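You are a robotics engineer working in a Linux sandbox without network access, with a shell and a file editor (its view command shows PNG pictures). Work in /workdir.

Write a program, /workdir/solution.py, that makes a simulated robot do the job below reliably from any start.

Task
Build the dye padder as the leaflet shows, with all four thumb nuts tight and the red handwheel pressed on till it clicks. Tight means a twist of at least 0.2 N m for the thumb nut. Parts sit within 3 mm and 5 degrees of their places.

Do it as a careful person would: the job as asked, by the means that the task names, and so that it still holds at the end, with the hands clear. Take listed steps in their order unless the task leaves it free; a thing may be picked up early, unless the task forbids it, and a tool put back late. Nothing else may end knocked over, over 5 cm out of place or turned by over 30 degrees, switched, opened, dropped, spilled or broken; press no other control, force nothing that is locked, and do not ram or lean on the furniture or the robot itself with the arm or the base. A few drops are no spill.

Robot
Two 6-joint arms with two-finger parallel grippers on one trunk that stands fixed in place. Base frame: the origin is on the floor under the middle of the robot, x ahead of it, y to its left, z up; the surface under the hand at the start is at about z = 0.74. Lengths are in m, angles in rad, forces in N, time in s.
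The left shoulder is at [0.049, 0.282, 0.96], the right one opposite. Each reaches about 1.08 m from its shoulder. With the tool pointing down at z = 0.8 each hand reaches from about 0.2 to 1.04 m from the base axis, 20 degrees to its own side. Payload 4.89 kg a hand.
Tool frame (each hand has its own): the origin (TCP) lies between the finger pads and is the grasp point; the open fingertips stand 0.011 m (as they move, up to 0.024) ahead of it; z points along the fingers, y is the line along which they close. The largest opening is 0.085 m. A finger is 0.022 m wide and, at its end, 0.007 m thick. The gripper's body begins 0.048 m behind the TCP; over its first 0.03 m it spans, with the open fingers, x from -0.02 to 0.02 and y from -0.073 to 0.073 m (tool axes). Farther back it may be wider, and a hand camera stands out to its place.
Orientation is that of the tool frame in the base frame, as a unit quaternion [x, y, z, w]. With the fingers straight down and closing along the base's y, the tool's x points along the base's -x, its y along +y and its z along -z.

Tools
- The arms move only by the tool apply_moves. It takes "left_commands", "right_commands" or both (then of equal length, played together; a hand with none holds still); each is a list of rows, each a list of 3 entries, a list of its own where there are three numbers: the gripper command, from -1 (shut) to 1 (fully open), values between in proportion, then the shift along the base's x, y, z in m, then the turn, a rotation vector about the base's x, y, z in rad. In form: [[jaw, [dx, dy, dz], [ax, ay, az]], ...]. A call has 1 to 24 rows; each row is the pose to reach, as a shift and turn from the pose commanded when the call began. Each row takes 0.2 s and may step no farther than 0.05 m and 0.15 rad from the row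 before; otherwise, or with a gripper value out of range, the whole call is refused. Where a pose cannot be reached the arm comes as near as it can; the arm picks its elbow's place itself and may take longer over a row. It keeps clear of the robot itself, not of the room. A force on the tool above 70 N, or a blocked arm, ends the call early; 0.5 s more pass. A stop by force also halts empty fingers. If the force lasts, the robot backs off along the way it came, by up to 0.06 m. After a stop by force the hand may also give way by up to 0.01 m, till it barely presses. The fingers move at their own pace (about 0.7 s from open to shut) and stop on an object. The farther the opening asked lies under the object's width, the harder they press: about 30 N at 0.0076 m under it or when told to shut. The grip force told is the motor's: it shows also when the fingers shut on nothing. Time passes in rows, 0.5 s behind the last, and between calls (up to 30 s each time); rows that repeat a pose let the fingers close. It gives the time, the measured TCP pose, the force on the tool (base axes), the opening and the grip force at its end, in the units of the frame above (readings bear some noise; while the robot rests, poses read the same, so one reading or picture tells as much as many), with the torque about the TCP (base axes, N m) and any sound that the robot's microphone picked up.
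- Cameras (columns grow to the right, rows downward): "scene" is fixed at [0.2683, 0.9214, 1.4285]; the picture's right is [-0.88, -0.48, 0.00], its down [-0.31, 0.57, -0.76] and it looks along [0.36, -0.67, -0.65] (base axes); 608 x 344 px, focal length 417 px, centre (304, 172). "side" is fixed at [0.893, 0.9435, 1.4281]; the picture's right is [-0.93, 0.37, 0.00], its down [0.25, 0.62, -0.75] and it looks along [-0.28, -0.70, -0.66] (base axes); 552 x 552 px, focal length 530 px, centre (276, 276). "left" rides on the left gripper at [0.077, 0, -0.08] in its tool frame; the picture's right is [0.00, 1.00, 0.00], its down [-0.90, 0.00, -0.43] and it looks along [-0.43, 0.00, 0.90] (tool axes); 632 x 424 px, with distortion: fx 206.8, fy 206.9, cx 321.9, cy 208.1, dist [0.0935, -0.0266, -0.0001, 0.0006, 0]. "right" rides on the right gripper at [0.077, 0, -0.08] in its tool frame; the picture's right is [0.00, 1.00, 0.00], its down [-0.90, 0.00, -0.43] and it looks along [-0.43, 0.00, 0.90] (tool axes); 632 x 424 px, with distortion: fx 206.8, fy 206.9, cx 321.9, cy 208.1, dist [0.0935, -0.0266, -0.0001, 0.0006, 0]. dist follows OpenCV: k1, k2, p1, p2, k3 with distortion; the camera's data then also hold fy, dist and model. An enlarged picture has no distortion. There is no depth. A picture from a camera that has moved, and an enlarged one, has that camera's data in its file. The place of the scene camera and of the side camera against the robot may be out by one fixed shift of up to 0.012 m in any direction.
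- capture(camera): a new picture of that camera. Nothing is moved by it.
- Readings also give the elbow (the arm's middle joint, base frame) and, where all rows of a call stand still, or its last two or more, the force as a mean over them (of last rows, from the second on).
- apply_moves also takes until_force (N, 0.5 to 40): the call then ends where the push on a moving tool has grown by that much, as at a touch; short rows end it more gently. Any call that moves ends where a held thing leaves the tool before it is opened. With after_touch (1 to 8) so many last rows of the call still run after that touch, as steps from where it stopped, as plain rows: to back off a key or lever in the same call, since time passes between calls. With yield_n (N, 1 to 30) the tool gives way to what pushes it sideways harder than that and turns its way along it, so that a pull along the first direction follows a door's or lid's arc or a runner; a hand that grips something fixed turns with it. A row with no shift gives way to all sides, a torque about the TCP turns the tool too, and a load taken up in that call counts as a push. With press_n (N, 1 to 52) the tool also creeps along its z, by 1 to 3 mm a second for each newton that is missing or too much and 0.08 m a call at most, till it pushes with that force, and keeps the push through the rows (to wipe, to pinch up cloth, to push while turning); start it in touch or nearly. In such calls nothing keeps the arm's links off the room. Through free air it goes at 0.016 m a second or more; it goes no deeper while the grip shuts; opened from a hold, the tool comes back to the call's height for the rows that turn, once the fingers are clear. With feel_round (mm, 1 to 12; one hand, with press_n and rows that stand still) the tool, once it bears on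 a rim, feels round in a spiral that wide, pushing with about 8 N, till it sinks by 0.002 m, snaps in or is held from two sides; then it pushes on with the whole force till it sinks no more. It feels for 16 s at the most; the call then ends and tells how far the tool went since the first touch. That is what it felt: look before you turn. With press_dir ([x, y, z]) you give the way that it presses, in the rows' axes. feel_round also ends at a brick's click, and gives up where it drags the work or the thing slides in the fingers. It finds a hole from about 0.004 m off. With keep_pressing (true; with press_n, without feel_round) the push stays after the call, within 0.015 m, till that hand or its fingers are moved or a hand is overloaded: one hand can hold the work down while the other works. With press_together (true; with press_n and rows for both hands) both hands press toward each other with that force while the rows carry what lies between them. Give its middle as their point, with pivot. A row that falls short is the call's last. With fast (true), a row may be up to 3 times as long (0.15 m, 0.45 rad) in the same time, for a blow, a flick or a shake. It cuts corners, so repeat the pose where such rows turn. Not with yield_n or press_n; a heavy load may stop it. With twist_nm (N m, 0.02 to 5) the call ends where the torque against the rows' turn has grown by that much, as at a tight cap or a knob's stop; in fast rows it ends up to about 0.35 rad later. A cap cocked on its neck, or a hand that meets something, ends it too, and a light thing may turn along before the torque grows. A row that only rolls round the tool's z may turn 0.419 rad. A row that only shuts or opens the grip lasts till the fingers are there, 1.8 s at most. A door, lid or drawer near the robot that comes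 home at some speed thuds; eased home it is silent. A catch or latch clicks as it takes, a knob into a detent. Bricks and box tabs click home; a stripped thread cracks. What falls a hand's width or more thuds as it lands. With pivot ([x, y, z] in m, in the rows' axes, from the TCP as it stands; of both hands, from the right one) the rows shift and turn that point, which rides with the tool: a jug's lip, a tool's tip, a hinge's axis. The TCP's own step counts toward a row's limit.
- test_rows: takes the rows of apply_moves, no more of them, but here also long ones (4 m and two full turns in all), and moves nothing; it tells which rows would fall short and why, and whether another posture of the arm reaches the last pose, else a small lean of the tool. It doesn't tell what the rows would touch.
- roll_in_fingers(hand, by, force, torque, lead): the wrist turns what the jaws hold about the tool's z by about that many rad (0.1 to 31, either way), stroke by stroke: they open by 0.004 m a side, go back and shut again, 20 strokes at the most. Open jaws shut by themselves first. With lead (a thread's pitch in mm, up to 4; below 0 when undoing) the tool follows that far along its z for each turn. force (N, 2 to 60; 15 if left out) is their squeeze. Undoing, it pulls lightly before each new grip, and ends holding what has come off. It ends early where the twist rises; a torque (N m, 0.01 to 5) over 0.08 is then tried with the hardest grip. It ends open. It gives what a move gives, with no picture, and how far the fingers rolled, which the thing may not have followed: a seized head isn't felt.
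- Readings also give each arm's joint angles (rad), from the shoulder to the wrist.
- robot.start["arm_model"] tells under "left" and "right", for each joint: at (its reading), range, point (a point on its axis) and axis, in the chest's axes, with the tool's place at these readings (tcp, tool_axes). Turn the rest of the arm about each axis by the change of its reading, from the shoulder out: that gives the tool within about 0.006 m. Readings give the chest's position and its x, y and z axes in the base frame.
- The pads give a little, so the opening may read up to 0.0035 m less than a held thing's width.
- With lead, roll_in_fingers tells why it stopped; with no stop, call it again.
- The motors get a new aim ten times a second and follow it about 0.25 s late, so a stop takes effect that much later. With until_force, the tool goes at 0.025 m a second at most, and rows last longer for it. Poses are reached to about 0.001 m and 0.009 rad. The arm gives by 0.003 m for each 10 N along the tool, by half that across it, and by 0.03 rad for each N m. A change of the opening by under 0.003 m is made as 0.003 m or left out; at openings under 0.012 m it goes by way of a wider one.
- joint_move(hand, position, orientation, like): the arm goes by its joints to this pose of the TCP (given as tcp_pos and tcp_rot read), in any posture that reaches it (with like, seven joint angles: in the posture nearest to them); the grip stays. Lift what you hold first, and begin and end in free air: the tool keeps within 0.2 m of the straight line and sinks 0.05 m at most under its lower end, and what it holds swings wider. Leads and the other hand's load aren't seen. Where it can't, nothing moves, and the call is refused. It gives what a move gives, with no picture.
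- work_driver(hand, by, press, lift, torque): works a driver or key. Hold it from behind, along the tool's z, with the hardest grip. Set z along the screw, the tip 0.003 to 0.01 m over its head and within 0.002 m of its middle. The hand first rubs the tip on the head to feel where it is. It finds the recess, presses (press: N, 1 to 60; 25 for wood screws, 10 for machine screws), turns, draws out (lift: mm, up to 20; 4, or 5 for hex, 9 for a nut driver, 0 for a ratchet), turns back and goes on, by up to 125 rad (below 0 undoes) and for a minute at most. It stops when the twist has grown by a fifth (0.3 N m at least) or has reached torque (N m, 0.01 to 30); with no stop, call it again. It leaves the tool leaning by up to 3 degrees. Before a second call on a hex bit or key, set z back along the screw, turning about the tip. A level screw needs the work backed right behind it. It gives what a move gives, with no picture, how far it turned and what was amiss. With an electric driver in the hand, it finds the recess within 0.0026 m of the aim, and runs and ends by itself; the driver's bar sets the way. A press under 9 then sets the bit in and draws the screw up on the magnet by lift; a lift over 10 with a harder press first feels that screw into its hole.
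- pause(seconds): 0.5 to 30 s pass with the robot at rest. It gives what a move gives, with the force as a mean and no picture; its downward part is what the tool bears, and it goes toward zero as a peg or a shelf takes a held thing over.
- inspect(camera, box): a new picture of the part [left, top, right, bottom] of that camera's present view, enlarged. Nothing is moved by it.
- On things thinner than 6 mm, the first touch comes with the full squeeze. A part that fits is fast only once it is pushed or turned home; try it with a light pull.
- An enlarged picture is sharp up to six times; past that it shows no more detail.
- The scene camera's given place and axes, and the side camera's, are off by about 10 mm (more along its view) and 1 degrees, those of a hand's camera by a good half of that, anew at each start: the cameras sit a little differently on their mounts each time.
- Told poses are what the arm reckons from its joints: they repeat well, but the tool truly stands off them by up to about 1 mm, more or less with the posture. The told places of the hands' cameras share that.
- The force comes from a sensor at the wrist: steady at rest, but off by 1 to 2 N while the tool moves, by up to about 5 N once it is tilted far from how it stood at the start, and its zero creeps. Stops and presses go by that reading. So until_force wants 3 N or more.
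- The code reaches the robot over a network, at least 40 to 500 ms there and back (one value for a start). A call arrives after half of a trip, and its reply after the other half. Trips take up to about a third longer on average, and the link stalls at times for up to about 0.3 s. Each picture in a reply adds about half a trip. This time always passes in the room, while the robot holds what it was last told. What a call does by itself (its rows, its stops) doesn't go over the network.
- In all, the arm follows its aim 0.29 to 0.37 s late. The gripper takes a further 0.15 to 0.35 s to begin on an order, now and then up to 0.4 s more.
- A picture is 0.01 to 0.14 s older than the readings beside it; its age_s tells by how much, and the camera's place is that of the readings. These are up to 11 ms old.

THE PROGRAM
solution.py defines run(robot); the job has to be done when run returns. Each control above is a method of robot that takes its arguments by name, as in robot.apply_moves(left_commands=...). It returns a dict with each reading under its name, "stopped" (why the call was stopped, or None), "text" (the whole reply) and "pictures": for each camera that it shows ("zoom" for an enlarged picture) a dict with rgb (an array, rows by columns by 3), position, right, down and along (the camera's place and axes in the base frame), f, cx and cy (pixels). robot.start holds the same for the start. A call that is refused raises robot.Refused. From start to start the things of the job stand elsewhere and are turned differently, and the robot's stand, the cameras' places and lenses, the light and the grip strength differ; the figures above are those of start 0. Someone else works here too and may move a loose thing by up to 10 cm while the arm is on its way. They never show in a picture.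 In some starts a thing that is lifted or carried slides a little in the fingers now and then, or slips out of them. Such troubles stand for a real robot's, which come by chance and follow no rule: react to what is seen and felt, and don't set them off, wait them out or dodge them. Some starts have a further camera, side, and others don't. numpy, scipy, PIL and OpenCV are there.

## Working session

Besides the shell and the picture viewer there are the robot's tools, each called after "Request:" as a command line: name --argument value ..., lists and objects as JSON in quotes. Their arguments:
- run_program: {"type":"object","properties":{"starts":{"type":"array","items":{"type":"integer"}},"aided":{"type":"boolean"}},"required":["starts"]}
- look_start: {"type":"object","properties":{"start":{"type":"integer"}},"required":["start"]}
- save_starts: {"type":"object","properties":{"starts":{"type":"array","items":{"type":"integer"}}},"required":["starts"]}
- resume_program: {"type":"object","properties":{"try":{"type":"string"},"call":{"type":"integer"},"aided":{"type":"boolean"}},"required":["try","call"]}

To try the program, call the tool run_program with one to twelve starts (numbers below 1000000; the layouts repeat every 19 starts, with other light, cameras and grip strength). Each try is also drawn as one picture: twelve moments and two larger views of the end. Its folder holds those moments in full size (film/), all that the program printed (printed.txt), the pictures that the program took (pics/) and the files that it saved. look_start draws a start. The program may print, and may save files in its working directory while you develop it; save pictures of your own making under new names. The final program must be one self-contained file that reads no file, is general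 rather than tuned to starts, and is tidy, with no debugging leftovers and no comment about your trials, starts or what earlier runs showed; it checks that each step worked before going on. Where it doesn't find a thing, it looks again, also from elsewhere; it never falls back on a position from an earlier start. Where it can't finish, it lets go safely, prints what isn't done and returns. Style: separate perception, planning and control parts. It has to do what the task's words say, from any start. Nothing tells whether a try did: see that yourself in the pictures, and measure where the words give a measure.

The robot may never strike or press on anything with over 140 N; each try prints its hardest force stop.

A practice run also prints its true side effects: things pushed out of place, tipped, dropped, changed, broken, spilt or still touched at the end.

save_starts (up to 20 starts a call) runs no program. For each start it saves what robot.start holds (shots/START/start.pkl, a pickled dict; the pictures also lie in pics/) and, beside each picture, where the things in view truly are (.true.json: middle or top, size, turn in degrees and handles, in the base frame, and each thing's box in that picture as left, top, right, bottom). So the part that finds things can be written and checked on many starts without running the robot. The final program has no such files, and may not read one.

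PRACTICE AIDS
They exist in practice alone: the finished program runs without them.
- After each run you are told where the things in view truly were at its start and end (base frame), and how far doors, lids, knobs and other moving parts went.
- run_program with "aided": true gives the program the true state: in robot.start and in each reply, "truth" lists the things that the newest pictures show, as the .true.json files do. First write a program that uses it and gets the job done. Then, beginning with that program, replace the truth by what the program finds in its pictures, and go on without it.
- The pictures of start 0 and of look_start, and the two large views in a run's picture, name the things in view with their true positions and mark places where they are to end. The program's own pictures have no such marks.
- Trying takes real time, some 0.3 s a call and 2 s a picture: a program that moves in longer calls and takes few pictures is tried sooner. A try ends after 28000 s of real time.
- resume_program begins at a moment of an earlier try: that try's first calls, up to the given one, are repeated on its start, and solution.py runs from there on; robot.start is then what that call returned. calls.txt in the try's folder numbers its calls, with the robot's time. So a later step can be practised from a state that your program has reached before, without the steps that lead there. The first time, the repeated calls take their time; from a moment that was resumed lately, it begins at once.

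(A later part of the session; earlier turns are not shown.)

```bash
cd /workdir; cat src/60_job.py
```

```text
# ---------------------------------------------------------------------------------------------
# The job
# ---------------------------------------------------------------------------------------------

# Views of the bare table for finding a camera's mount: offset of the spot looked at, yaw, distance, slant.
MOUNT_VIEWS = [((0, 0.06), 0, 0.32, 0.43), ((0, -0.06), 0, 0.32, 0.43), ((0.03, 0), 0, 0.29, 0), ((0, 0.05), 1.2, 0.3, 0),
               ((0, -0.03), 1.5, 0.27, 0.7), ((0, 0), 0, 0.3, 0.85), ((0, 0.04), -1.4, 0.27, 0.5), ((0, -0.05), -1.4, 0.3, 0)]
SURVEY_ROWS = [(0.37, 0.0), (0.56, 0.0), (0.68, 0.3)]
SURVEY_SPANS = {1: np.linspace(0.8, 0.2, 7), -1: np.linspace(-0.4, 0.1, 6)}
SEARCH = MM * np.array([(0, 0), (0, 0)] + [radius * level(turn * np.pi / 3)[:2] for radius in (1.2, 2.4) for turn in (0, 3, 1, 4, 2, 5)])
IN_HAND = np.array([0.01, 0.001, 0.01, 0.03, 0.5, 0.03])


class Builder:
    """Looks at the table and builds the padder, step by step as the leaflet shows."""

    def __init__(self, robot):
        self.robot, self.scene, self.side = robot, Scene(), 1
        self.hands = {side: Hand(robot, name) for name, side in SIDES.items()}

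    # Moving about

    def travel(self, hand, goal):
        hand.move(*plan_travel(self.scene, hand.side, hand.tool, goal, hand.opening, hand.held))

    def park(self, hand):
        rest = tool_pose((0.32, 0.62 * hand.side, 1.08), 0.5 * hand.side)
        if np.linalg.norm(difference(hand.tool, rest)) > 0.02:
            self.travel(hand, rest)

    def use(self, side):
        """The hand on that side, with the other one out of its way."""
        self.park(self.hands[-side])
        self.side = side
        return self.hands[side]

    # Looking

    def calibrate(self, hand):
        middle, pictures = np.array([0.44, 0.08 + 0.3 * hand.side, TABLE_Z]), []
        for (ahead, aside), yaw, distance, slant in MOUNT_VIEWS:
            tool = tool_pose((0, 0, 0), hand.side * yaw) @ pose(axes=rot(slant * EY))
            camera = tool @ CAMERA_MOUNT
            hand.move(shifted(tool, middle + [ahead, hand.side * aside, 0] - distance * camera[:3, 2] - camera[:3, 3]))
            pictures.append(hand.inspect((166, 50, 476, 258)))
        hand.white = np.median([np.median(picture.rgb, axis=(0, 1)) for picture in pictures], axis=0)
        hand.mount = find_mount(pictures, middle)
        if hand.mount is None:
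            raise Trouble(f"the {hand.name} camera's place can't be told from its pictures")

    def survey(self):
        rows = []
        for side, span in SURVEY_SPANS.items():
            hand = self.use(side)
            hand.release(FULL_OPENING)
            for number, (x, lean) in enumerate(SURVEY_ROWS):
                tool, pictures = tool_pose((0, 0, 0), 0, -lean * EY), []
                for y in span[::-1] if number % 2 else span:
                    self.travel(hand, shifted(tool, [x, y, 1.14] - apply(tool, CAMERA_MOUNT[:3, 3])))
                    pictures.append(hand.inspect((148, 0, 496, 232)))
                rows.append(pictures)
        self.scene.read(rows)

    def look_closely(self, hand, thing):
        hand.release(FULL_OPENING)
        pictures = []
        for tool in plan_views(self.scene, hand.side, thing):
            self.travel(hand, tool)
            pictures.append(hand.look(thing.hull(), 0.012))
        return pictures

    def locate(self, hand, part):
        """Brings a loose part's pose up to date."""
        found = refind(part, self.look_closely(hand, part), self.scene.things(part))
        if not found:
            self.scene.loose.remove(part)
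            raise Trouble(f"the {part.kind.name} is no longer where it was seen")
        part.pose, part.score = found.pose, found.score

    def locate_base(self, pictures, screens=(), reaches=(6, 3, 1.5)):
        found = fit(self.scene.base, pictures, self.scene.things() + list(screens), reaches, FLAT)
        if found.score < GOOD_SCORE:
            raise Trouble("the base is no longer where it was seen")
        self.scene.base.pose = found.pose

    def locate_held(self, hand):
        """Brings the pose of the part in the fingers up to date; it may have slid or turned there."""
        part, axes = hand.carried(), hand.tool[:3, :3]
        picture = hand.look(part.hull(), 0.008)
        found = fit(part, [picture], (), (4, 2, 1), IN_HAND, axes)
        if found.score < 0.7:
            picture = hand.look(part.hull(), 0.025)
            moves = [pose((x, 0, z), rot(turn * EY))
                     for x, z, turn in itertools.product((-0.006, 0, 0.006), (0, 0.008), (-0.3, 0, 0.3))]
            found = max((fit(Thing(part.kind, hand.tool @ move @ hand.held.pose), [picture], (), (6, 3, 1.5, 1), IN_HAND, axes)
                         for move in moves), key=lambda thing: thing.score)
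        if found.score < GOOD_SCORE:
            raise Trouble(f"the {found.kind.name} does not sit in the fingers as it should")
        hand.held.pose = inverse(hand.tool) @ found.pose
        return picture

    # Handling

    def draw_base(self):
        """Draws the base by a post to where both hands reach all of it."""
        for _ in range(5):
            pull = plan_pull(self.scene)
            if not pull:
                return
            hand = self.use(pull[0])
            self.locate_base(self.look_closely(hand, self.scene.base))
            side, tools = plan_pull(self.scene) or pull
            hand = self.use(side)
            hand.set_jaws(0.024)
            self.travel(hand, drawn_back(tools[0], 0.07))
            if hand.feel(tools[0], 4 * MM):
                hand.move(drawn_back(hand.tool, 0.05))
                raise Trouble("the fingers met something on their way to a post")
            hand.set_jaws(0)
            grip = inverse(self.scene.base.pose) @ tools[0]
            try:
                hand.follow(tools[1:])
            finally:
                self.scene.base.pose = tools[np.argmin([np.linalg.norm(difference(T, hand.tool)) for T in tools])] @ inverse(grip)
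                hand.set_jaws(0.024)
                hand.move(drawn_back(hand.tool, 0.07))
            self.locate_base(self.look_closely(hand, self.scene.base), reaches=(16, 10, 6, 3, 1.5))

    def pick(self, hand, part, transfer):
        grasp = transfer.grasp
        hand.set_jaws(grasp.opening)
        self.travel(hand, drawn_back(transfer.pick, 0.04))
        if hand.feel(transfer.pick, 3 * MM):
            hand.move(drawn_back(transfer.pick, 0.04))
            raise Trouble(f"the fingers met something on their way to the {part.kind.name}")
        hand.set_jaws(0)
        if abs(hand.opening - grasp.width + MM) > 3 * MM:
            hand.set_jaws(grasp.opening)
            hand.move(drawn_back(transfer.pick, 0.04))
            raise Trouble(f"the fingers did not close on the {part.kind.name}")
        self.scene.loose.remove(part)
        hand.held = Thing(part.kind, inverse(grasp.tool))
        hand.move(shifted(hand.tool, 0.04 * EZ), step=0.01)

    def let_go(self, hand):
        hand.release(max(hand.opening + 2 * SLACK, 0.014))
        hand.move(drawn_back(hand.tool, 0.04), step=0.02)

    def set_down(self, hand, goal):
        """Lays the part in the hand on the table, and returns it."""
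        self.travel(hand, shifted(goal, 0.04 * EZ) @ inverse(hand.held.pose))
        with contextlib.suppress(Trouble):
            self.locate_held(hand)
        tool = goal @ inverse(hand.held.pose)
        hand.move(shifted(tool, 0.04 * EZ))
        hand.feel(shifted(tool, 6 * MM * EZ), 4 * MM) or hand.feel(shifted(tool, -2 * MM * EZ), 1.5 * MM, 4)
        part = Thing(hand.held.kind, goal)
        self.let_go(hand)
        self.scene.loose.append(part)
        return part

    def align(self, hand, goal, way):
        """Holds the part at the start of its way in; goal is in the base's frame. Returns the tool's pose at the end."""
        for _ in range(3):
            pictures = [hand.look(self.scene.base.hull(), 0.012), self.locate_held(hand)]
            self.locate_base(pictures, [hand.carried()])
            tool = self.scene.base.pose @ goal @ inverse(hand.held.pose)
            step = difference(hand.tool, shifted(tool, way))
            if hold_cost(self.scene, hand.side, tool, Grasp(None, hand.opening, 0), way, None, 0) == np.inf:
                raise Trouble(f"the {hand.held.kind.name} has slid too far in the fingers")
            if np.linalg.norm(np.cross(step[:3], unit(way))) < 3 * MM and np.linalg.norm(step[3:]) < 0.06:
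                break
            hand.move(shifted(tool, way + 6 * MM * unit(way)))
        hand.move(shifted(tool, way))
        return tool

    def slide(self, hand, tool, way, home):
        """Slides the part in along way, feeling round where it catches. Tells whether it came within home of the end."""
        out, length = unit(way), np.linalg.norm(way)
        sideways = np.c_[self.scene.base.pose[:3, 1], np.cross(out, self.scene.base.pose[:3, 1])]
        for offset in SEARCH:
            line = shifted(tool, sideways @ offset)
            left = (hand.tool - tool)[:3, 3] @ out
            if offset.any():
                hand.move(shifted(line, (left + 3 * MM) * out))
            for end, step in ((length - 0.011, 1.5 * MM), (home + 0.007, 4.5 * MM), (home - 3 * MM, 1.5 * MM)):
                if end < left and hand.feel(shifted(line, end * out), step, 7):
                    break
            left = (hand.tool - tool)[:3, 3] @ out
            print(f"{hand.held.kind.name}: left {left / MM:.1f} force {hand.force}")
            if left < home:
                return True
        return False

    def insert(self, hand, seat, goal):
        goal, way = inverse(self.scene.base.pose) @ goal, entry(self.scene, seat)
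        self.travel(hand, shifted(self.scene.base.pose @ goal, way + 0.01 * unit(way)) @ inverse(hand.held.pose))
        tool = self.align(hand, goal, way)
        if not self.slide(hand, tool, way, {NUT: 0.015, WHEEL: 0.008}.get(seat.kind, 0.0015)):
            hand.feel(shifted(hand.tool, way + tool[:3, 3] - hand.tool[:3, 3]), 4 * MM, 25)
            raise Trouble(f"the {seat.kind.name} does not go home")
        return tool

    def fetch(self, seat):
        """Picks up a part for the seat in a grasp that suits it, after laying it otherwise if need be."""
        parts = [part for part in self.scene.loose if part.kind is seat.kind]
        if not parts:
            raise Trouble(f"no {seat.kind.name} is to be seen")
        part = max(parts, key=lambda part: part.score)
        for _ in range(4):
            side = min(SIDES.values(), key=lambda side: Arm(side, tool_pose(part.position)).span - 0.15 * (side == self.side))
            hand = self.use(side)
            self.locate(hand, part)
            transfer = plan_mounting(self.scene, side, part, seat)
            if transfer:
                self.pick(hand, part, transfer)
                return hand, transfer.goal
            transfer = plan_turning(self.scene, side, part, seat)
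            if not transfer:
                break
            self.pick(hand, part, transfer)
            part = self.set_down(hand, transfer.goal)
        raise Trouble(f"the {seat.kind.name} can't be gripped")

    def tighten(self, hand, tool):
        for _ in range(5):
            text = hand.screw(31, 0.3)
            print("roll: left %.1f" % ((hand.tool - tool)[2, 3] / MM), [line for line in text.split("\n") if not line.startswith(("left_", "right_", "chest"))])
            if hand.tool[2, 3] - tool[2, 3] < 1.5 * MM:
                return

    def press(self, hand, tool):
        for force in (12, 20, 30):
            hand.heard = ""
            hand.feel(shifted(tool, -0.012 * self.scene.base.pose[:3, 0]), 0.7 * MM, force)
            print("press", force, (hand.tool - tool)[:3, 3] / MM, hand.force, [line for line in hand.heard.split("\n") if "click" in line or "sound" in line])
            if "click" in hand.heard:
                return

    def mount(self, seat):
        hand, goal = self.fetch(seat)
        tool = self.insert(hand, seat, goal)
        if seat.kind is NUT:
            self.tighten(hand, tool)
        if seat.kind is WHEEL:
            self.press(hand, tool)
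        self.let_go(hand)
        self.scene.filled.append(seat)
        self.look_closely(hand, self.scene.seated(seat))

    def empty_hands(self):
        for hand in self.hands.values():
            if hand.held:
                goal = plan_laying_down(self.scene, hand.side, hand.held, hand.opening, LEAFLET[len(self.scene.filled)])
                if goal is None:
                    raise Trouble(f"there is no place to lay the {hand.held.kind.name} down")
                self.set_down(hand, goal)

    def prepare(self):
        for side in SIDES.values():
            self.calibrate(self.use(side))
```

```bash
cd /workdir; cat src/50_hand.py src/25_parts.py
```

```text
# ---------------------------------------------------------------------------------------------
# Control: one hand
# ---------------------------------------------------------------------------------------------

ROWS_PER_CALL = 24


class Hand:
    """An arm with its gripper and camera. tool is where it stands; held is a thing with its pose in the tool's frame."""

    def __init__(self, robot, name):
        self.robot, self.name, self.side = robot, name, SIDES[name]
        self.lens = robot.start["pictures"][name]
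        self.mount, self.white = CAMERA_MOUNT, np.ones(3)
        self.jaw, self.held, self.bias, self.heard = 1.0, None, np.zeros(3), ""
        self.note(robot.start)
        self.tool = self.reading

    def note(self, reply):
        self.reading = pose(reply[self.name + "_tcp_pos"] + self.bias,
                            Rotation.from_quat(reply[self.name + "_tcp_rot"]).as_matrix())
        self.opening = float(np.clip(reply[self.name + "_gripper_width"], 0, FULL_OPENING))
        self.force = np.array(reply[self.name + "_ft_force"])
        self.heard += reply["text"]
        return reply

    def carried(self):
        return Thing(self.held.kind, self.tool @ self.held.pose)

    def follow(self, tools, **options):
        """Moves through tool poses. Tells whether a touch stopped the tool on the way."""
        for first in range(0, len(tools), ROWS_PER_CALL):
            part = tools[first:first + ROWS_PER_CALL]
            rows = [[self.jaw, step[:3].tolist(), step[3:].tolist()] for step in (difference(self.tool, T) for T in part)]
            reply = self.note(self.robot.apply_moves(**{self.name + "_commands": rows}, **options))
            off = difference(self.reading, part[-1])
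            astray = np.linalg.norm(off[:3]) > 8 * MM or np.linalg.norm(off[3:]) > 0.1
            self.tool = self.reading if reply["stopped"] or astray else part[-1]
            if self.held and self.jaw < 0 and self.opening < 1.5 * MM or "left the tool" in (reply["stopped"] or ""):
                name, self.held = self.held.kind.name if self.held else "thing", None
                raise Trouble(f"the {name} slipped out of the fingers")
            if reply["stopped"] and options:
                return True
            if reply["stopped"] or astray:
                raise Trouble(f"the {self.name} arm was held up: {reply['stopped'] or 'it fell short'}")
        return False

    def move(self, *corners, step=0.045):
        tools = [self.tool]
        for corner in corners:
            tools += between(self.side, tools[-1], corner, step) + [corner]
        self.follow(tools[1:])

    def feel(self, goal, step, force=5.0):
        """Moves straight towards the goal in steps of that length. Tells whether it touched something."""
        return self.follow(between(self.side, self.tool, goal, step), until_force=force)

    def set_jaws(self, opening):
        jaw = float(np.clip(2 * opening / FULL_OPENING - 1, -1, 1))
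        if jaw != self.jaw:
            self.jaw = jaw
            self.follow([self.tool])

    def release(self, opening):
        self.held = None
        self.set_jaws(opening)

    def screw(self, turn, torque):
        """Turns what lies between the jaws onto its thread. Returns the reply's text; the jaws end open."""
        self.held = None
        reply = self.note(self.robot.roll_in_fingers(hand=self.name, by=turn, force=15, torque=torque, lead=1.25))
        self.tool, self.jaw = self.reading, 2 * self.opening / FULL_OPENING - 1
        return reply["text"]

    def inspect(self, box):
        data = self.robot.inspect(camera=self.name, box=[int(edge) for edge in box])["pictures"]["zoom"]
        picture = Picture(data, self.mount, self.white, self.opening)
        self.bias += 0.3 * (picture.tool[:3, 3] - self.reading[:3, 3])
        self.tool = self.reading = picture.tool
        return picture

    def look(self, points, margin):
        """A picture that is enlarged to just show the points and that much around them."""
        seen = apply(inverse(self.tool @ self.mount), points)
        depth = np.maximum(seen[:, 2:], 0.03)
        flat = np.concatenate([(seen[:, :2] + way * margin) / depth for way in (-1, 1)])
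        square, (first, second, *_) = np.minimum(dot(flat, flat), 2.5)[:, None], self.lens["dist"]
        pixels = flat * (1 + first * square + second * square ** 2) * self.lens["f"] + [self.lens["cx"], self.lens["cy"]]
        size = np.array(self.lens["rgb"].shape[1::-1])
        low, high = np.clip([pixels.min(0), pixels.max(0)], 0, size)
        half = size / 2 * max(((high - low) / size).max(), 1 / 6)
        middle = np.clip((low + high) / 2, half, size - half)
        return self.inspect(np.r_[middle - half, middle + half])


# ---------------------------------------------------------------------------------------------
# Models: the padder's parts
# ---------------------------------------------------------------------------------------------

UPRIGHT, ON_SIDE, ON_END, UPSIDE_DOWN = np.eye(3), rot(np.pi / 2 * EY), rot(np.pi / 2 * EX), rot(np.pi * EY)
POST_X, POST_GAP, ROLLER_Y, POST_TOP, PLATE = 85, 28, 17.5, 140, 12
POSTS = [(x, ROLLER_Y + y) for x in (-POST_X, POST_X) for y in (-POST_GAP, POST_GAP)]
TROUGH_Y, SEAT_Y = -6.5, -29


def block_kind(name, colour, height, notch_below, notch_above):
    top = height / 2
    shape = Shape([box((-10, 10), (-40, -5.5), (-top, top)), box((-10, 10), (5.5, 40), (-top, top)),
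                   box((-10, 10), (-6, 6), (5 * notch_below - top, top - 5 * notch_above))],
                  [rod(4.8, (-top, top), y=y) for y in (-POST_GAP, POST_GAP)], chamfer=0.5)
    even = notch_below == notch_above
    return Kind(name, shape, [UPRIGHT, ON_SIDE, ON_END] + [UPSIDE_DOWN] * (not even), colour, [EZ] + [EX, EY] * even,
                pinches=[(box((-10, 10), (-40, 40), (-top, top)), axis) for axis in range(3)])


def round_kind(name, colour, shape, rests, even, radius, length, leeway=FREE):
    """A round thing that is gripped across a part of that radius and length."""
    pinch = box((-radius / 3, radius / 3), (-radius, radius), (-length / 2, length / 2))
    return Kind(name, shape, rests, colour, [EX] * even, True, [(pinch, 1)], leeway)


def roller_kind(colour, long_end):
    shape = Shape([rod(20, (-64, 64))], spacing=4, chamfer=0.3, bare=[rod(8, (-74, 74)), rod(5, (-97, long_end))])
    return round_kind(f"{colour} roller", colour, shape, [ON_SIDE], long_end == 97, 20, 128)


BASE = Kind("base", Shape(
    [box((-103, 103), (-77.5, 77.5), (0, PLATE))]
    + [box((-50, 50), y, (PLATE, PLATE + 3)) for y in ((53, 58), (-71, -66))]
    + [box((side * 75, side * 80), (-58, -35), (PLATE, PLATE + 3)) for side in (-1, 1)]
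    + [rod(4, (PLATE, POST_TOP), x, y) for x, y in POSTS], spacing=6), [UPRIGHT], leeway=FLAT)
TRAY_PLATE = box((-135, 135), (-140, 140), (0, 8))
TRAY = Kind("tray", Shape([TRAY_PLATE], spacing=12), [UPRIGHT], alike=[EZ], leeway=FLAT)
PEG_TRAY = Kind("peg tray", Shape(
    [TRAY_PLATE, rod(4, (8, 18), -90, -100)] + [rod(3, (8, 18), -90, y) for y in (-30, 20, 70, 120)]
    + [rod(3, (8, 16), -15, y) for y in (-105, -35, 35, 105)], spacing=12), leeway=FLAT)
SADDLE_TRAY = Kind("saddle tray", Shape(
    [TRAY_PLATE] + [box((x - 13, x + 13), (y - 4, y + 4), (8, 25)) for x in (-110, -42) for y in (-85, 85)]
    + [box((x - 4, x + 4), (y - 2.5, y + 2.5), (8, 15)) for x in (20, 110) for y in (-99, -81)], spacing=6), leeway=FLAT)
TROUGH = Kind("trough", Shape(
    [box((-73, 73), (-58, 58), (-12, -9))]
    + [solid for side in (-1, 1) for solid in (
        box((-73, 73), (side * 55, side * 58), (-9, 12)), box((side * 70, side * 73), (-58, 58), (-9, 12)),
        box((side * 58, side * 70), (SEAT_Y - 10.5, SEAT_Y - 6.5), (-9, 9)),
        box((side * 58, side * 70), (SEAT_Y + 6.5, SEAT_Y + 10.5), (-9, 9)),
        box((side * 58, side * 70), (SEAT_Y - 6.5, SEAT_Y + 6.5), (-9, -3)))], spacing=6), [UPRIGHT], "yellow",
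    pinches=[(box((-40, 40), (side * 55, side * 58), (-9, 12)), 1) for side in (-1, 1)])
BAR = round_kind("dip bar", None, Shape([rod(6, (-68, 68))], spacing=4), [ON_SIDE], True, 6, 100, PINNED)
BOTTOM_BLOCK = block_kind("bottom block", "black", 36, False, True)
DOUBLE_BLOCK = block_kind("double block", "blue", 40, True, True)
CAP_BLOCK = block_kind("cap block", "green", 18, True, False)
BLACK_ROLLER = roller_kind("black", 118)
ORANGE_ROLLER = roller_kind("orange", 97)
BUFFER = round_kind("spring buffer", "yellow", Shape([rod(9, (-10, 10))], [rod(5, (-10, 10))], 2, 0.5),
                    [UPRIGHT, ON_SIDE], True, 9, 20)
NUT = round_kind("thumb nut", "yellow", Shape([rod(12.8, (-5, 5)), rod(8, (-9, -5))], [rod(5, (-9, 5))], 2, 0.5),
                 [UPRIGHT, ON_SIDE, UPSIDE_DOWN, rot(0.8 * EY)], False, 12.8, 10)
WHEEL = round_kind("handwheel", "red", Shape([rod(27.5, (-6, 6)), rod(11, (-20, -6))], [rod(5.2, (-20, -6))], 3, 1.0),
                   [UPRIGHT, ON_SIDE, UPSIDE_DOWN, rot(0.68 * EY)], False, 27.5, 12)


class Seat(NamedTuple):
    """A part's place in the finished padder, in the frame of its base."""
    kind: Kind
    pose: np.ndarray


def seats(kind, spots, height, axes=UPRIGHT):
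    return [Seat(kind, pose(np.array([x, y, height]) * MM, axes)) for x, y in spots]


BEARINGS = [(-POST_X, ROLLER_Y), (POST_X, ROLLER_Y)]
LEAFLET = (seats(TROUGH, [(0, TROUGH_Y)], 24) + seats(BAR, [(0, TROUGH_Y + SEAT_Y)], 27, ON_SIDE)
           + seats(BOTTOM_BLOCK, BEARINGS, 30) + seats(BLACK_ROLLER, [(0, ROLLER_Y)], 48, ON_SIDE)
           + seats(DOUBLE_BLOCK, BEARINGS, 68) + seats(ORANGE_ROLLER, [(0, ROLLER_Y)], 88, ON_SIDE)
           + seats(CAP_BLOCK, BEARINGS, 97) + seats(BUFFER, POSTS, 116) + seats(NUT, POSTS, 135)
           + seats(WHEEL, [(124, ROLLER_Y)], 48, ON_SIDE))
PARTS = list(dict.fromkeys(seat.kind for seat in LEAFLET))
```

Request:
run_program --starts '[0,1006,2,3,5,10]'

```text
start 0: the program ran to its end; ended at 554 s after 346 calls; force stops 0; side effects: none; picture: runs/013_start0/film.png
truly, at the start (base frame, m): padder base middle [0.585, 0.237, 0.81], turned 58.0 degrees; dye trough middle [0.829, 0.609, 0.759], turned 177.0 degrees; dip bar middle [0.746, 0.461, 0.754], turned 90.0 degrees; bottom bearing block middle [0.791, 0.095, 0.75], turned -91.0 degrees; bottom bearing block middle [0.666, -0.198, 0.766], turned -144.0 degrees; double bearing block middle [0.755, -0.04, 0.768], turned -113.0 degrees; double bearing block middle [0.768, -0.089, 0.768], turned -90.0 degrees; cap bearing block middle [0.768, -0.139, 0.757], turned -90.0 degrees; cap bearing block middle [0.768, -0.189, 0.757], turned -90.0 degrees; black roller middle [0.638, 0.54, 0.77], turned -180.0 degrees; orange roller middle [0.571, 0.55, 0.77], turned -180.0 degrees; spring buffer middle [0.723, 0.061, 0.758], turned 73.0 degrees; spring buffer middle [0.558, 0.06, 0.758], turned 127.0 degrees; spring buffer middle [0.627, 0.049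, 0.758], turned -85.0 degrees; spring buffer middle [0.78, 0.009, 0.758], turned -158.0 degrees; thumb nut middle [0.552, -0.036, 0.755], turned 74.0 degrees
truly, at the end (base frame, m): padder base middle [0.427, 0.194, 0.81], turned 3.0 degrees; dye trough middle [0.427, 0.188, 0.764], turned 2.0 degrees; dip bar middle [0.428, 0.159, 0.768], turned 92.0 degrees; bottom bearing block middle [0.51, 0.215, 0.77], turned -178.0 degrees; bottom bearing block middle [0.341, 0.208, 0.77], turned 3.0 degrees; double bearing block middle [0.755, -0.04, 0.768], turned -113.0 degrees; double bearing block middle [0.768, -0.089, 0.768], turned -90.0 degrees; cap bearing block middle [0.768, -0.139, 0.757], turned -90.0 degrees; cap bearing block middle [0.768, -0.189, 0.757], turned -90.0 degrees; black roller middle [0.638, 0.54, 0.77], turned -180.0 degrees; orange roller middle [0.571, 0.55, 0.77], turned -180.0 degrees; spring buffer middle [0.723, 0.061, 0.758], turned 73.0 degrees; spring buffer middle [0.558, 0.06, 0.758], turned 127.0 degrees; spring buffer middle [0.627, 0.049, 0.758], turned -85.0 degrees; spring buffer middle [0.78, 0.009, 0.758], turned -158.0 degrees; thumb nut middle [0.552, -0.036, 0.755], turned 74.0 degrees
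TROUBLE 217 the right arm was held up: it fell short
TROUBLE 346 there is no clear way for the arm
TROUBLE 346 there is no clear way for the arm
TROUBLE 346 there is no clear way for the arm
FAILED at call 346 Trouble('there is no clear way for the arm')
calls 346 real 855

start 1006: the program ran to its end; ended at 620 s after 480 calls; force stops 0; side effects: none; picture: runs/013_start1006/film.png
truly, at the start (base frame, m): padder base middle [0.615, 0.187, 0.81], turned -147.0 degrees; dye trough middle [0.715, 0.515, 0.76], turned -167.0 degrees; dip bar middle [0.704, 0.388, 0.754], turned 92.0 degrees; bottom bearing block middle [0.743, 0.01, 0.766], turned -81.0 degrees; bottom bearing block middle [0.624, -0.247, 0.766], turned 154.0 degrees; double bearing block middle [0.736, -0.062, 0.768], turned -4.0 degrees; double bearing block middle [0.718, -0.145, 0.768], turned -90.0 degrees; cap bearing block middle [0.77, -0.195, 0.756], turned 89.0 degrees; cap bearing block middle [0.718, -0.245, 0.757], turned -90.0 degrees; black roller middle [0.593, 0.463, 0.77], turned -178.0 degrees; orange roller middle [0.526, 0.47, 0.77], turned -178.0 degrees; spring buffer middle [0.488, -0.213, 0.75], turned 68.0 degrees; spring buffer middle [0.488, -0.037, 0.75], turned 11.0 degrees; spring buffer middle [0.632, -0.051, 0.758], turned 41.0 degrees; spring buffer middle [0.645, 0.044, 0.749], turned 5.0 degrees; thumb nut middle [0.584, -0.027, 0.755], turned 35.0 degrees
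truly, at the end (base frame, m): padder base middle [0.496, 0.164, 0.81], turned -165.0 degrees; dye trough middle [0.495, 0.17, 0.764], turned -165.0 degrees; dip bar middle [0.489, 0.199, 0.768], turned 105.0 degrees; bottom bearing block middle [0.583, 0.17, 0.77], turned -165.0 degrees; bottom bearing block middle [0.624, -0.247, 0.766], turned 154.0 degrees; double bearing block middle [0.736, -0.062, 0.768], turned -4.0 degrees; double bearing block middle [0.718, -0.145, 0.768], turned -90.0 degrees; cap bearing block middle [0.77, -0.195, 0.756], turned 89.0 degrees; cap bearing block middle [0.718, -0.245, 0.757], turned -90.0 degrees; black roller middle [0.593, 0.463, 0.77], turned -178.0 degrees; orange roller middle [0.526, 0.471, 0.77], turned -178.0 degrees; spring buffer middle [0.488, -0.213, 0.75], turned 68.0 degrees; spring buffer middle [0.488, -0.037, 0.75], turned 11.0 degrees; spring buffer middle [0.632, -0.051, 0.758], turned 41.0 degrees; spring buffer middle [0.645, 0.044, 0.749], turned 5.0 degrees; thumb nut middle [0.584, -0.027, 0.755], turned 35.0 degrees
TROUBLE 239 no bottom block is to be seen
TROUBLE 319 no bottom block is to be seen
TROUBLE 399 no bottom block is to be seen
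TROUBLE 479 no bottom block is to be seen
calls 480 real 972

start 2: the program ran to its end; ended at 804 s after 545 calls; force stops 0; side effects: none; picture: runs/013_start2/film.png
truly, at the start (base frame, m): padder base middle [0.586, 0.287, 0.81], turned 127.0 degrees; dye trough middle [0.778, 0.677, 0.76], turned -179.0 degrees; dip bar middle [0.746, 0.511, 0.754], turned 90.0 degrees; bottom bearing block middle [0.768, 0.105, 0.766], turned -90.0 degrees; bottom bearing block middle [0.768, 0.055, 0.766], turned -90.0 degrees; double bearing block middle [0.768, 0.005, 0.768], turned -90.0 degrees; double bearing block middle [0.768, -0.045, 0.768], turned -90.0 degrees; cap bearing block middle [0.768, -0.095, 0.757], turned -90.0 degrees; cap bearing block middle [0.689, -0.184, 0.75], turned -86.0 degrees; black roller middle [0.639, 0.589, 0.77], turned -180.0 degrees; orange roller middle [0.572, 0.6, 0.77], turned -180.0 degrees; spring buffer middle [0.65, -0.067, 0.758], turned -144.0 degrees; spring buffer middle [0.602, 0.078, 0.758], turned -117.0 degrees; spring buffer middle [0.534, -0.001, 0.749], turned 91.0 degrees; spring buffer middle [0.704, -0.051, 0.758], turned -173.0 degrees; thumb nut middle [0.668, 0.085, 0.755], turned -90.0 degrees
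truly, at the end (base frame, m): padder base middle [0.419, 0.268, 0.81], turned 163.0 degrees; dye trough middle [0.421, 0.274, 0.764], turned 163.0 degrees; dip bar middle [0.427, 0.303, 0.768], turned 73.0 degrees; bottom bearing block middle [0.496, 0.228, 0.77], turned -17.0 degrees; bottom bearing block middle [0.385, 0.002, 0.758], turned -180.0 degrees; double bearing block middle [0.768, 0.005, 0.768], turned -90.0 degrees; double bearing block middle [0.768, -0.045, 0.768], turned -90.0 degrees; cap bearing block middle [0.768, -0.095, 0.757], turned -90.0 degrees; cap bearing block middle [0.689, -0.184, 0.75], turned -86.0 degrees; black roller middle [0.639, 0.59, 0.77], turned -180.0 degrees; orange roller middle [0.572, 0.6, 0.77], turned -180.0 degrees; spring buffer middle [0.65, -0.067, 0.758], turned -145.0 degrees; spring buffer middle [0.602, 0.078, 0.758], turned -117.0 degrees; spring buffer middle [0.534, -0.001, 0.749], turned 91.0 degrees; spring buffer middle [0.704, -0.051, 0.758], turned -173.0 degrees; thumb nut middle [0.668, 0.085, 0.755], turned -90.0 degrees
TROUBLE 289 the bottom block does not go home
TROUBLE 384 the bottom block is no longer where it was seen
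TROUBLE 464 no bottom block is to be seen
TROUBLE 544 no bottom block is to be seen
calls 545 real 1258

start 3: the program ran to its end; ended at 1078 s after 771 calls; force stops 0; side effects: none; picture: runs/013_start3/film.png
truly, at the start (base frame, m): padder base middle [0.607, 0.27, 0.81], turned -21.0 degrees; dye trough middle [0.789, 0.646, 0.76], turned 87.0 degrees; dip bar middle [0.761, 0.458, 0.754], turned 89.0 degrees; bottom bearing block middle [0.757, 0.068, 0.766], turned -86.0 degrees; bottom bearing block middle [0.791, 0.0, 0.766], turned -18.0 degrees; double bearing block middle [0.621, -0.132, 0.768], turned -11.0 degrees; double bearing block middle [0.556, -0.075, 0.768], turned -168.0 degrees; cap bearing block middle [0.748, -0.104, 0.757], turned 164.0 degrees; cap bearing block middle [0.784, -0.224, 0.75], turned -88.0 degrees; black roller middle [0.654, 0.538, 0.77], turned 179.0 degrees; orange roller middle [0.587, 0.549, 0.77], turned 179.0 degrees; spring buffer middle [0.542, 0.055, 0.758], turned -176.0 degrees; spring buffer middle [0.679, 0.07, 0.758], turned 39.0 degrees; spring buffer middle [0.621, -0.058, 0.758], turned -41.0 degrees; spring buffer middle [0.804, -0.07, 0.758], turned -14.0 degrees; thumb nut middle [0.617, 0.082, 0.75], turned 172.0 degrees
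truly, at the end (base frame, m): padder base middle [0.442, 0.181, 0.81], turned 27.0 degrees; dye trough middle [0.445, 0.176, 0.764], turned 27.0 degrees; dip bar middle [0.458, 0.149, 0.768], turned 117.0 degrees; bottom bearing block middle [0.358, 0.159, 0.77], turned -154.0 degrees; bottom bearing block middle [0.511, 0.235, 0.77], turned 26.0 degrees; double bearing block middle [0.511, 0.235, 0.808], turned 27.0 degrees; double bearing block middle [0.359, 0.159, 0.808], turned -154.0 degrees; cap bearing block middle [0.51, 0.235, 0.837], turned -153.0 degrees; cap bearing block middle [0.359, 0.159, 0.837], turned -153.0 degrees; black roller middle [0.445, 0.202, 0.788], turned -63.0 degrees; orange roller middle [0.435, 0.197, 0.828], turned 116.0 degrees; spring buffer middle [0.542, 0.055, 0.758], turned -176.0 degrees; spring buffer middle [0.679, 0.07, 0.758], turned 39.0 degrees; spring buffer middle [0.621, -0.058, 0.758], turned -43.0 degrees; spring buffer middle [0.804, -0.07, 0.758], turned -14.0 degrees; thumb nut middle [0.617, 0.082, 0.75], turned 172.0 degrees
TROUBLE 173 the dip bar is no longer where it was seen
TROUBLE 551 the cap block is no longer where it was seen
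TROUBLE 677 the fingers did not close on the spring buffer
TROUBLE 770 the fingers did not close on the spring buffer
calls 771 real 1795

start 5: the program ran to its end; ended at 1250 s after 870 calls; force stops 0; side effects: none; picture: runs/013_start5/film.png
truly, at the start (base frame, m): padder base middle [0.721, 0.337, 0.81], turned -174.0 degrees; dye trough middle [0.783, 0.626, 0.76], turned -89.0 degrees; dip bar middle [0.738, 0.509, 0.754], turned 89.0 degrees; bottom bearing block middle [0.768, 0.105, 0.766], turned -90.0 degrees; bottom bearing block middle [0.768, 0.055, 0.766], turned -90.0 degrees; double bearing block middle [0.768, 0.005, 0.768], turned -90.0 degrees; double bearing block middle [0.794, -0.096, 0.768], turned 164.0 degrees; cap bearing block middle [0.684, -0.095, 0.757], turned -96.0 degrees; cap bearing block middle [0.731, -0.172, 0.755], turned 17.0 degrees; black roller middle [0.633, 0.59, 0.77], turned 179.0 degrees; orange roller middle [0.566, 0.602, 0.77], turned 179.0 degrees; spring buffer middle [0.581, -0.047, 0.758], turned 166.0 degrees; spring buffer middle [0.602, 0.091, 0.758], turned -176.0 degrees; spring buffer middle [0.693, 0.142, 0.749], turned 1.0 degrees; spring buffer middle [0.531, -0.005, 0.749], turned 92.0 degrees; thumb nut middle [0.697, 0.064, 0.755], turned 42.0 degrees
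truly, at the end (base frame, m): padder base middle [0.436, 0.196, 0.81], turned -137.0 degrees; dye trough middle [0.432, 0.201, 0.764], turned -137.0 degrees; dip bar middle [0.411, 0.222, 0.768], turned 133.0 degrees; bottom bearing block middle [0.511, 0.241, 0.77], turned -137.0 degrees; bottom bearing block middle [0.386, 0.125, 0.77], turned -137.0 degrees; double bearing block middle [0.386, 0.125, 0.808], turned -137.0 degrees; double bearing block middle [0.511, 0.241, 0.808], turned -137.0 degrees; cap bearing block middle [0.386, 0.125, 0.837], turned -137.0 degrees; cap bearing block middle [0.511, 0.241, 0.837], turned 43.0 degrees; black roller middle [0.442, 0.176, 0.788], turned 133.0 degrees; orange roller middle [0.449, 0.184, 0.828], turned 133.0 degrees; spring buffer middle [0.636, 0.151, 0.749], turned -81.0 degrees; spring buffer middle [0.491, 0.262, 0.856], turned -123.0 degrees; spring buffer middle [0.693, 0.142, 0.749], turned 1.0 degrees; spring buffer middle [0.531, -0.005, 0.749], turned 92.0 degrees; thumb nut middle [0.697, 0.064, 0.755], turned 42.0 degrees
TROUBLE 454 the fingers did not close on the spring buffer
TROUBLE 547 the fingers did not close on the spring buffer
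TROUBLE 688 the spring buffer does not go home
TROUBLE 868 the fingers did not close on the spring buffer
calls 870 real 2116

start 10: the program ran to its end; ended at 715 s after 538 calls; force stops 0; side effects: none; picture: runs/013_start10/film.png
truly, at the start (base frame, m): padder base middle [0.628, 0.253, 0.81], turned 85.0 degrees; dye trough middle [0.872, 0.663, 0.76], turned 126.0 degrees; dip bar middle [0.8, 0.459, 0.754], turned 88.0 degrees; bottom bearing block middle [0.819, 0.099, 0.75], turned -127.0 degrees; bottom bearing block middle [0.801, -0.017, 0.766], turned 125.0 degrees; double bearing block middle [0.775, -0.221, 0.767], turned 21.0 degrees; double bearing block middle [0.818, -0.095, 0.768], turned -90.0 degrees; cap bearing block middle [0.868, -0.154, 0.756], turned -93.0 degrees; cap bearing block middle [0.855, -0.219, 0.755], turned 133.0 degrees; black roller middle [0.696, 0.542, 0.77], turned 178.0 degrees; orange roller middle [0.629, 0.555, 0.77], turned 178.0 degrees; spring buffer middle [0.675, -0.006, 0.758], turned -92.0 degrees; spring buffer middle [0.584, 0.089, 0.749], turned 36.0 degrees; spring buffer middle [0.709, 0.005, 0.758], turned 8.0 degrees; spring buffer middle [0.867, -0.01, 0.758], turned 65.0 degrees; thumb nut middle [0.589, 0.013, 0.748], turned -14.0 degrees
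truly, at the end (base frame, m): padder base middle [0.472, 0.239, 0.81], turned 151.0 degrees; dye trough middle [0.475, 0.244, 0.764], turned 151.0 degrees; dip bar middle [0.49, 0.27, 0.768], turned 61.0 degrees; bottom bearing block middle [0.537, 0.183, 0.77], turned -30.0 degrees; bottom bearing block middle [0.437, 0.001, 0.758], turned -180.0 degrees; double bearing block middle [0.775, -0.221, 0.767], turned 21.0 degrees; double bearing block middle [0.818, -0.095, 0.768], turned -90.0 degrees; cap bearing block middle [0.868, -0.154, 0.756], turned -93.0 degrees; cap bearing block middle [0.855, -0.219, 0.755], turned 133.0 degrees; black roller middle [0.696, 0.542, 0.77], turned 178.0 degrees; orange roller middle [0.629, 0.555, 0.77], turned 178.0 degrees; spring buffer middle [0.675, -0.006, 0.758], turned -92.0 degrees; spring buffer middle [0.584, 0.089, 0.749], turned 36.0 degrees; spring buffer middle [0.709, 0.005, 0.758], turned 8.0 degrees; spring buffer middle [0.867, -0.01, 0.758], turned 65.0 degrees; thumb nut middle [0.589, 0.013, 0.748], turned -14.0 degrees
TROUBLE 234 the bottom block does not go home
TROUBLE 377 no bottom block is to be seen
TROUBLE 457 no bottom block is to be seen
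TROUBLE 537 no bottom block is to be seen
calls 538 real 1096
```

```bash
cd /workdir; ls runs/013_start0; grep -n -B12 -A8 "Traceback" runs/013_start0/trace.txt | cut -c1-230 | head -90
```

```text
calls.txt
ck114.pkl
ck135.pkl
ck164.pkl
ck192.pkl
ck217.pkl
ck297.pkl
ck346.pkl
film
film.png
pics
pics.pkl
printed.txt
solution.py
trace.txt
223-  locate_base base 0.89 seen 0.39 moved [-0.1 -0.8 -0.5 -0.2  0.1 -1.9]
224-209 apply_moves right 2 [] t=344.4 real 2.2 F[0.2, -0.4, 0.5] M[0.03, 0.05, 0.03] w0.0201  []
225-210 apply_moves right 8 ['until_force'] t=346.9 real 4.7 F[0.2, 0.0, 0.1] M[-0.04, 0.04, 0.01] w0.0201  []
226-211 apply_moves right 24 ['until_force'] t=352.5 real 11.8 F[-0.1, 0.5, 0.9] M[-0.1, -0.02, 0.01] w0.0201  []
227-212 apply_moves right 2 ['until_force'] t=353.8 real 2.7 F[0.6, -0.1, 0.2] M[-0.03, 0.09, 0.02] w0.0201  []
228-213 apply_moves right 7 ['until_force'] t=356.1 real 4.9 F[-0.7, -1.6, 5.2] M[-0.02, 0.0, 0.02] w0.0201  []
229-bottom block: left -1.5 force [-0.7 -1.6  5.2]
230-214 apply_moves right 1 [] t=358.0 real 3.3 F[0.0, -0.3, 1.3] M[0.02, 0.0, 0.02] w0.0275  []
231-215 apply_moves right 3 [] t=359.5 real 1.7 F[0.0, 0.1, -0.1] M[-0.04, 0.01, 0.0] w0.0275  []
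232-216 apply_moves right 1 [] t=361.2 real 1.8 F[-0.2, 0.1, -0.1] M[-0.05, -0.02, 0.0] w0.0853  []
233-217 apply_moves right 14 [] t=363.9 real 2.8 F[0.1, -0.6, 0.2] M[0.05, 0.02, 0.02] w0.0853  []
234-TROUBLE 217 the right arm was held up: it fell short
235:Traceback (most recent call last):
236-  File "solution.py", line 1673, in main
237-    b.mount(LEAFLET[len(b.scene.filled)]); checkpoint(b)
238-    ~~~~~~~^^^^^^^^^^^^^^^^^^^^^^^^^^^^^^
239-  File "solution.py", line 1597, in mount
240-    self.look_closely(hand, self.scene.seated(seat))
241-    ~~~~~~~~~~~~~~~~~^^^^^^^^^^^^^^^^^^^^^^^^^^^^^^^
242-  File "solution.py", line 1416, in look_closely
243-    self.travel(hand, tool)
--
384-339 apply_moves right 24 ['until_force'] t=539.0 real 2.3 F[0.5, 1.0, 2.5] M[-0.12, -0.01, 0.05] w0.0799 stopped in row 4 (right hand): the force on the tool changed by as muc []
385-bottom block: left 110.4 force [0.5 1.  2.5]
386-340 apply_moves right 2 [] t=540.2 real 2.9 F[3.4, 0.6, -0.2] M[-0.17, -0.21, 0.18] w0.0799  []
387-341 apply_moves right 24 ['until_force'] t=541.6 real 2.6 F[0.7, 0.9, 2.4] M[-0.1, -0.13, 0.07] w0.0799 stopped in row 4 (right hand): the force on the tool changed by as muc []
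388-bottom block: left 110.5 force [0.7 0.9 2.4]
389-342 apply_moves right 2 [] t=543.0 real 2.8 F[-0.5, 0.9, 0.4] M[-0.12, -0.12, 0.04] w0.0799  []
390-343 apply_moves right 24 ['until_force'] t=548.6 real 9.1 F[0.2, 0.5, 1.1] M[-0.06, -0.09, 0.03] w0.0799  []
391-344 apply_moves right 7 ['until_force'] t=550.9 real 3.9 F[-0.3, 0.3, 4.4] M[-0.1, -0.02, 0.04] w0.0799  []
392-bottom block: left -1.5 force [-0.3  0.3  4.4]
393-345 apply_moves right 1 [] t=552.2 real 1.9 F[0.2, 0.7, 1.5] M[-0.1, -0.05, 0.06] w0.0853  []
394-346 apply_moves right 3 [] t=553.7 real 1.4 F[-0.4, 1.1, 0.9] M[-0.16, -0.08, 0.08] w0.0853  []
395-TROUBLE 346 there is no clear way for the arm
396:Traceback (most recent call last):
397-  File "solution.py", line 1673, in main
398-    b.mount(LEAFLET[len(b.scene.filled)]); checkpoint(b)
399-    ~~~~~~~^^^^^^^^^^^^^^^^^^^^^^^^^^^^^^
400-  File "solution.py", line 1597, in mount
401-    self.look_closely(hand, self.scene.seated(seat))
402-    ~~~~~~~~~~~~~~~~~^^^^^^^^^^^^^^^^^^^^^^^^^^^^^^^
403-  File "solution.py", line 1416, in look_closely
404-    self.travel(hand, tool)
405-    ~~~~~~~~~~~^^^^^^^^^^^^
406-  File "solution.py", line 1372, in travel
407-    hand.move(*plan_travel(self.scene, hand.side, hand.tool, goal, hand.opening, hand.held))
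408-               ~~~~~~~~~~~^^^^^^^^^^^^^^^^^^^^^^^^^^^^^^^^^^^^^^^^^^^^^^^^^^^^^^^^^^^^^^^^^
409-  File "solution.py", line 1017, in plan_travel
410-    raise Trouble("there is no clear way for the arm")
411-<run_path>.Trouble: there is no clear way for the arm
412-CHECKPOINT 346 trouble filled 4
413-TROUBLE 346 there is no clear way for the arm
414:Traceback (most recent call last):
415-  File "solution.py", line 1671, in main
416-    b.empty_hands(); b.survey(); checkpoint(b, 'surveyed'); b.draw_base(); checkpoint(b, 'drawn')
417-                     ~~~~~~~~^^
418-  File "solution.py", line 1402, in survey
419-    hand = self.use(side)
420-  File "solution.py", line 1381, in use
421-    self.park(self.hands[-side])
422-    ~~~~~~~~~^^^^^^^^^^^^^^^^^^^
423-  File "solution.py", line 1377, in park
424-    self.travel(hand, rest)
425-    ~~~~~~~~~~~^^^^^^^^^^^^
426-  File "solution.py", line 1372, in travel
427-    hand.move(*plan_travel(self.scene, hand.side, hand.tool, goal, hand.opening, hand.held))
428-               ~~~~~~~~~~~^^^^^^^^^^^^^^^^^^^^^^^^^^^^^^^^^^^^^^^^^^^^^^^^^^^^^^^^^^^^^^^^^
429-  File "solution.py", line 1017, in plan_travel
430-    raise Trouble("there is no clear way for the arm")
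431-<run_path>.Trouble: there is no clear way for the arm
432-CHECKPOINT 346 trouble filled 4
433-TROUBLE 346 there is no clear way for the arm
434:Traceback (most recent call last):
435-  File "solution.py", line 1671, in main
436-    b.empty_hands(); b.survey(); checkpoint(b, 'surveyed'); b.draw_base(); checkpoint(b, 'drawn')
437-                     ~~~~~~~~^^
438-  File "solution.py", line 1402, in survey
439-    hand = self.use(side)
440-  File "solution.py", line 1381, in use
441-    self.park(self.hands[-side])
442-    ~~~~~~~~~^^^^^^^^^^^^^^^^^^^
443-  File "solution.py", line 1377, in park
444-    self.travel(hand, rest)
445-    ~~~~~~~~~~~^^^^^^^^^^^^
446-  File "solution.py", line 1372, in travel
447-    hand.move(*plan_travel(self.scene, hand.side, hand.tool, goal, hand.opening, hand.held))
448-               ~~~~~~~~~~~^^^^^^^^^^^^^^^^^^^^^^^^^^^^^^^^^^^^^^^^^^^^^^^^^^^^^^^^^^^^^^^^^
449-  File "solution.py", line 1017, in plan_travel
450-    raise Trouble("there is no clear way for the arm")
451-<run_path>.Trouble: there is no clear way for the arm
```

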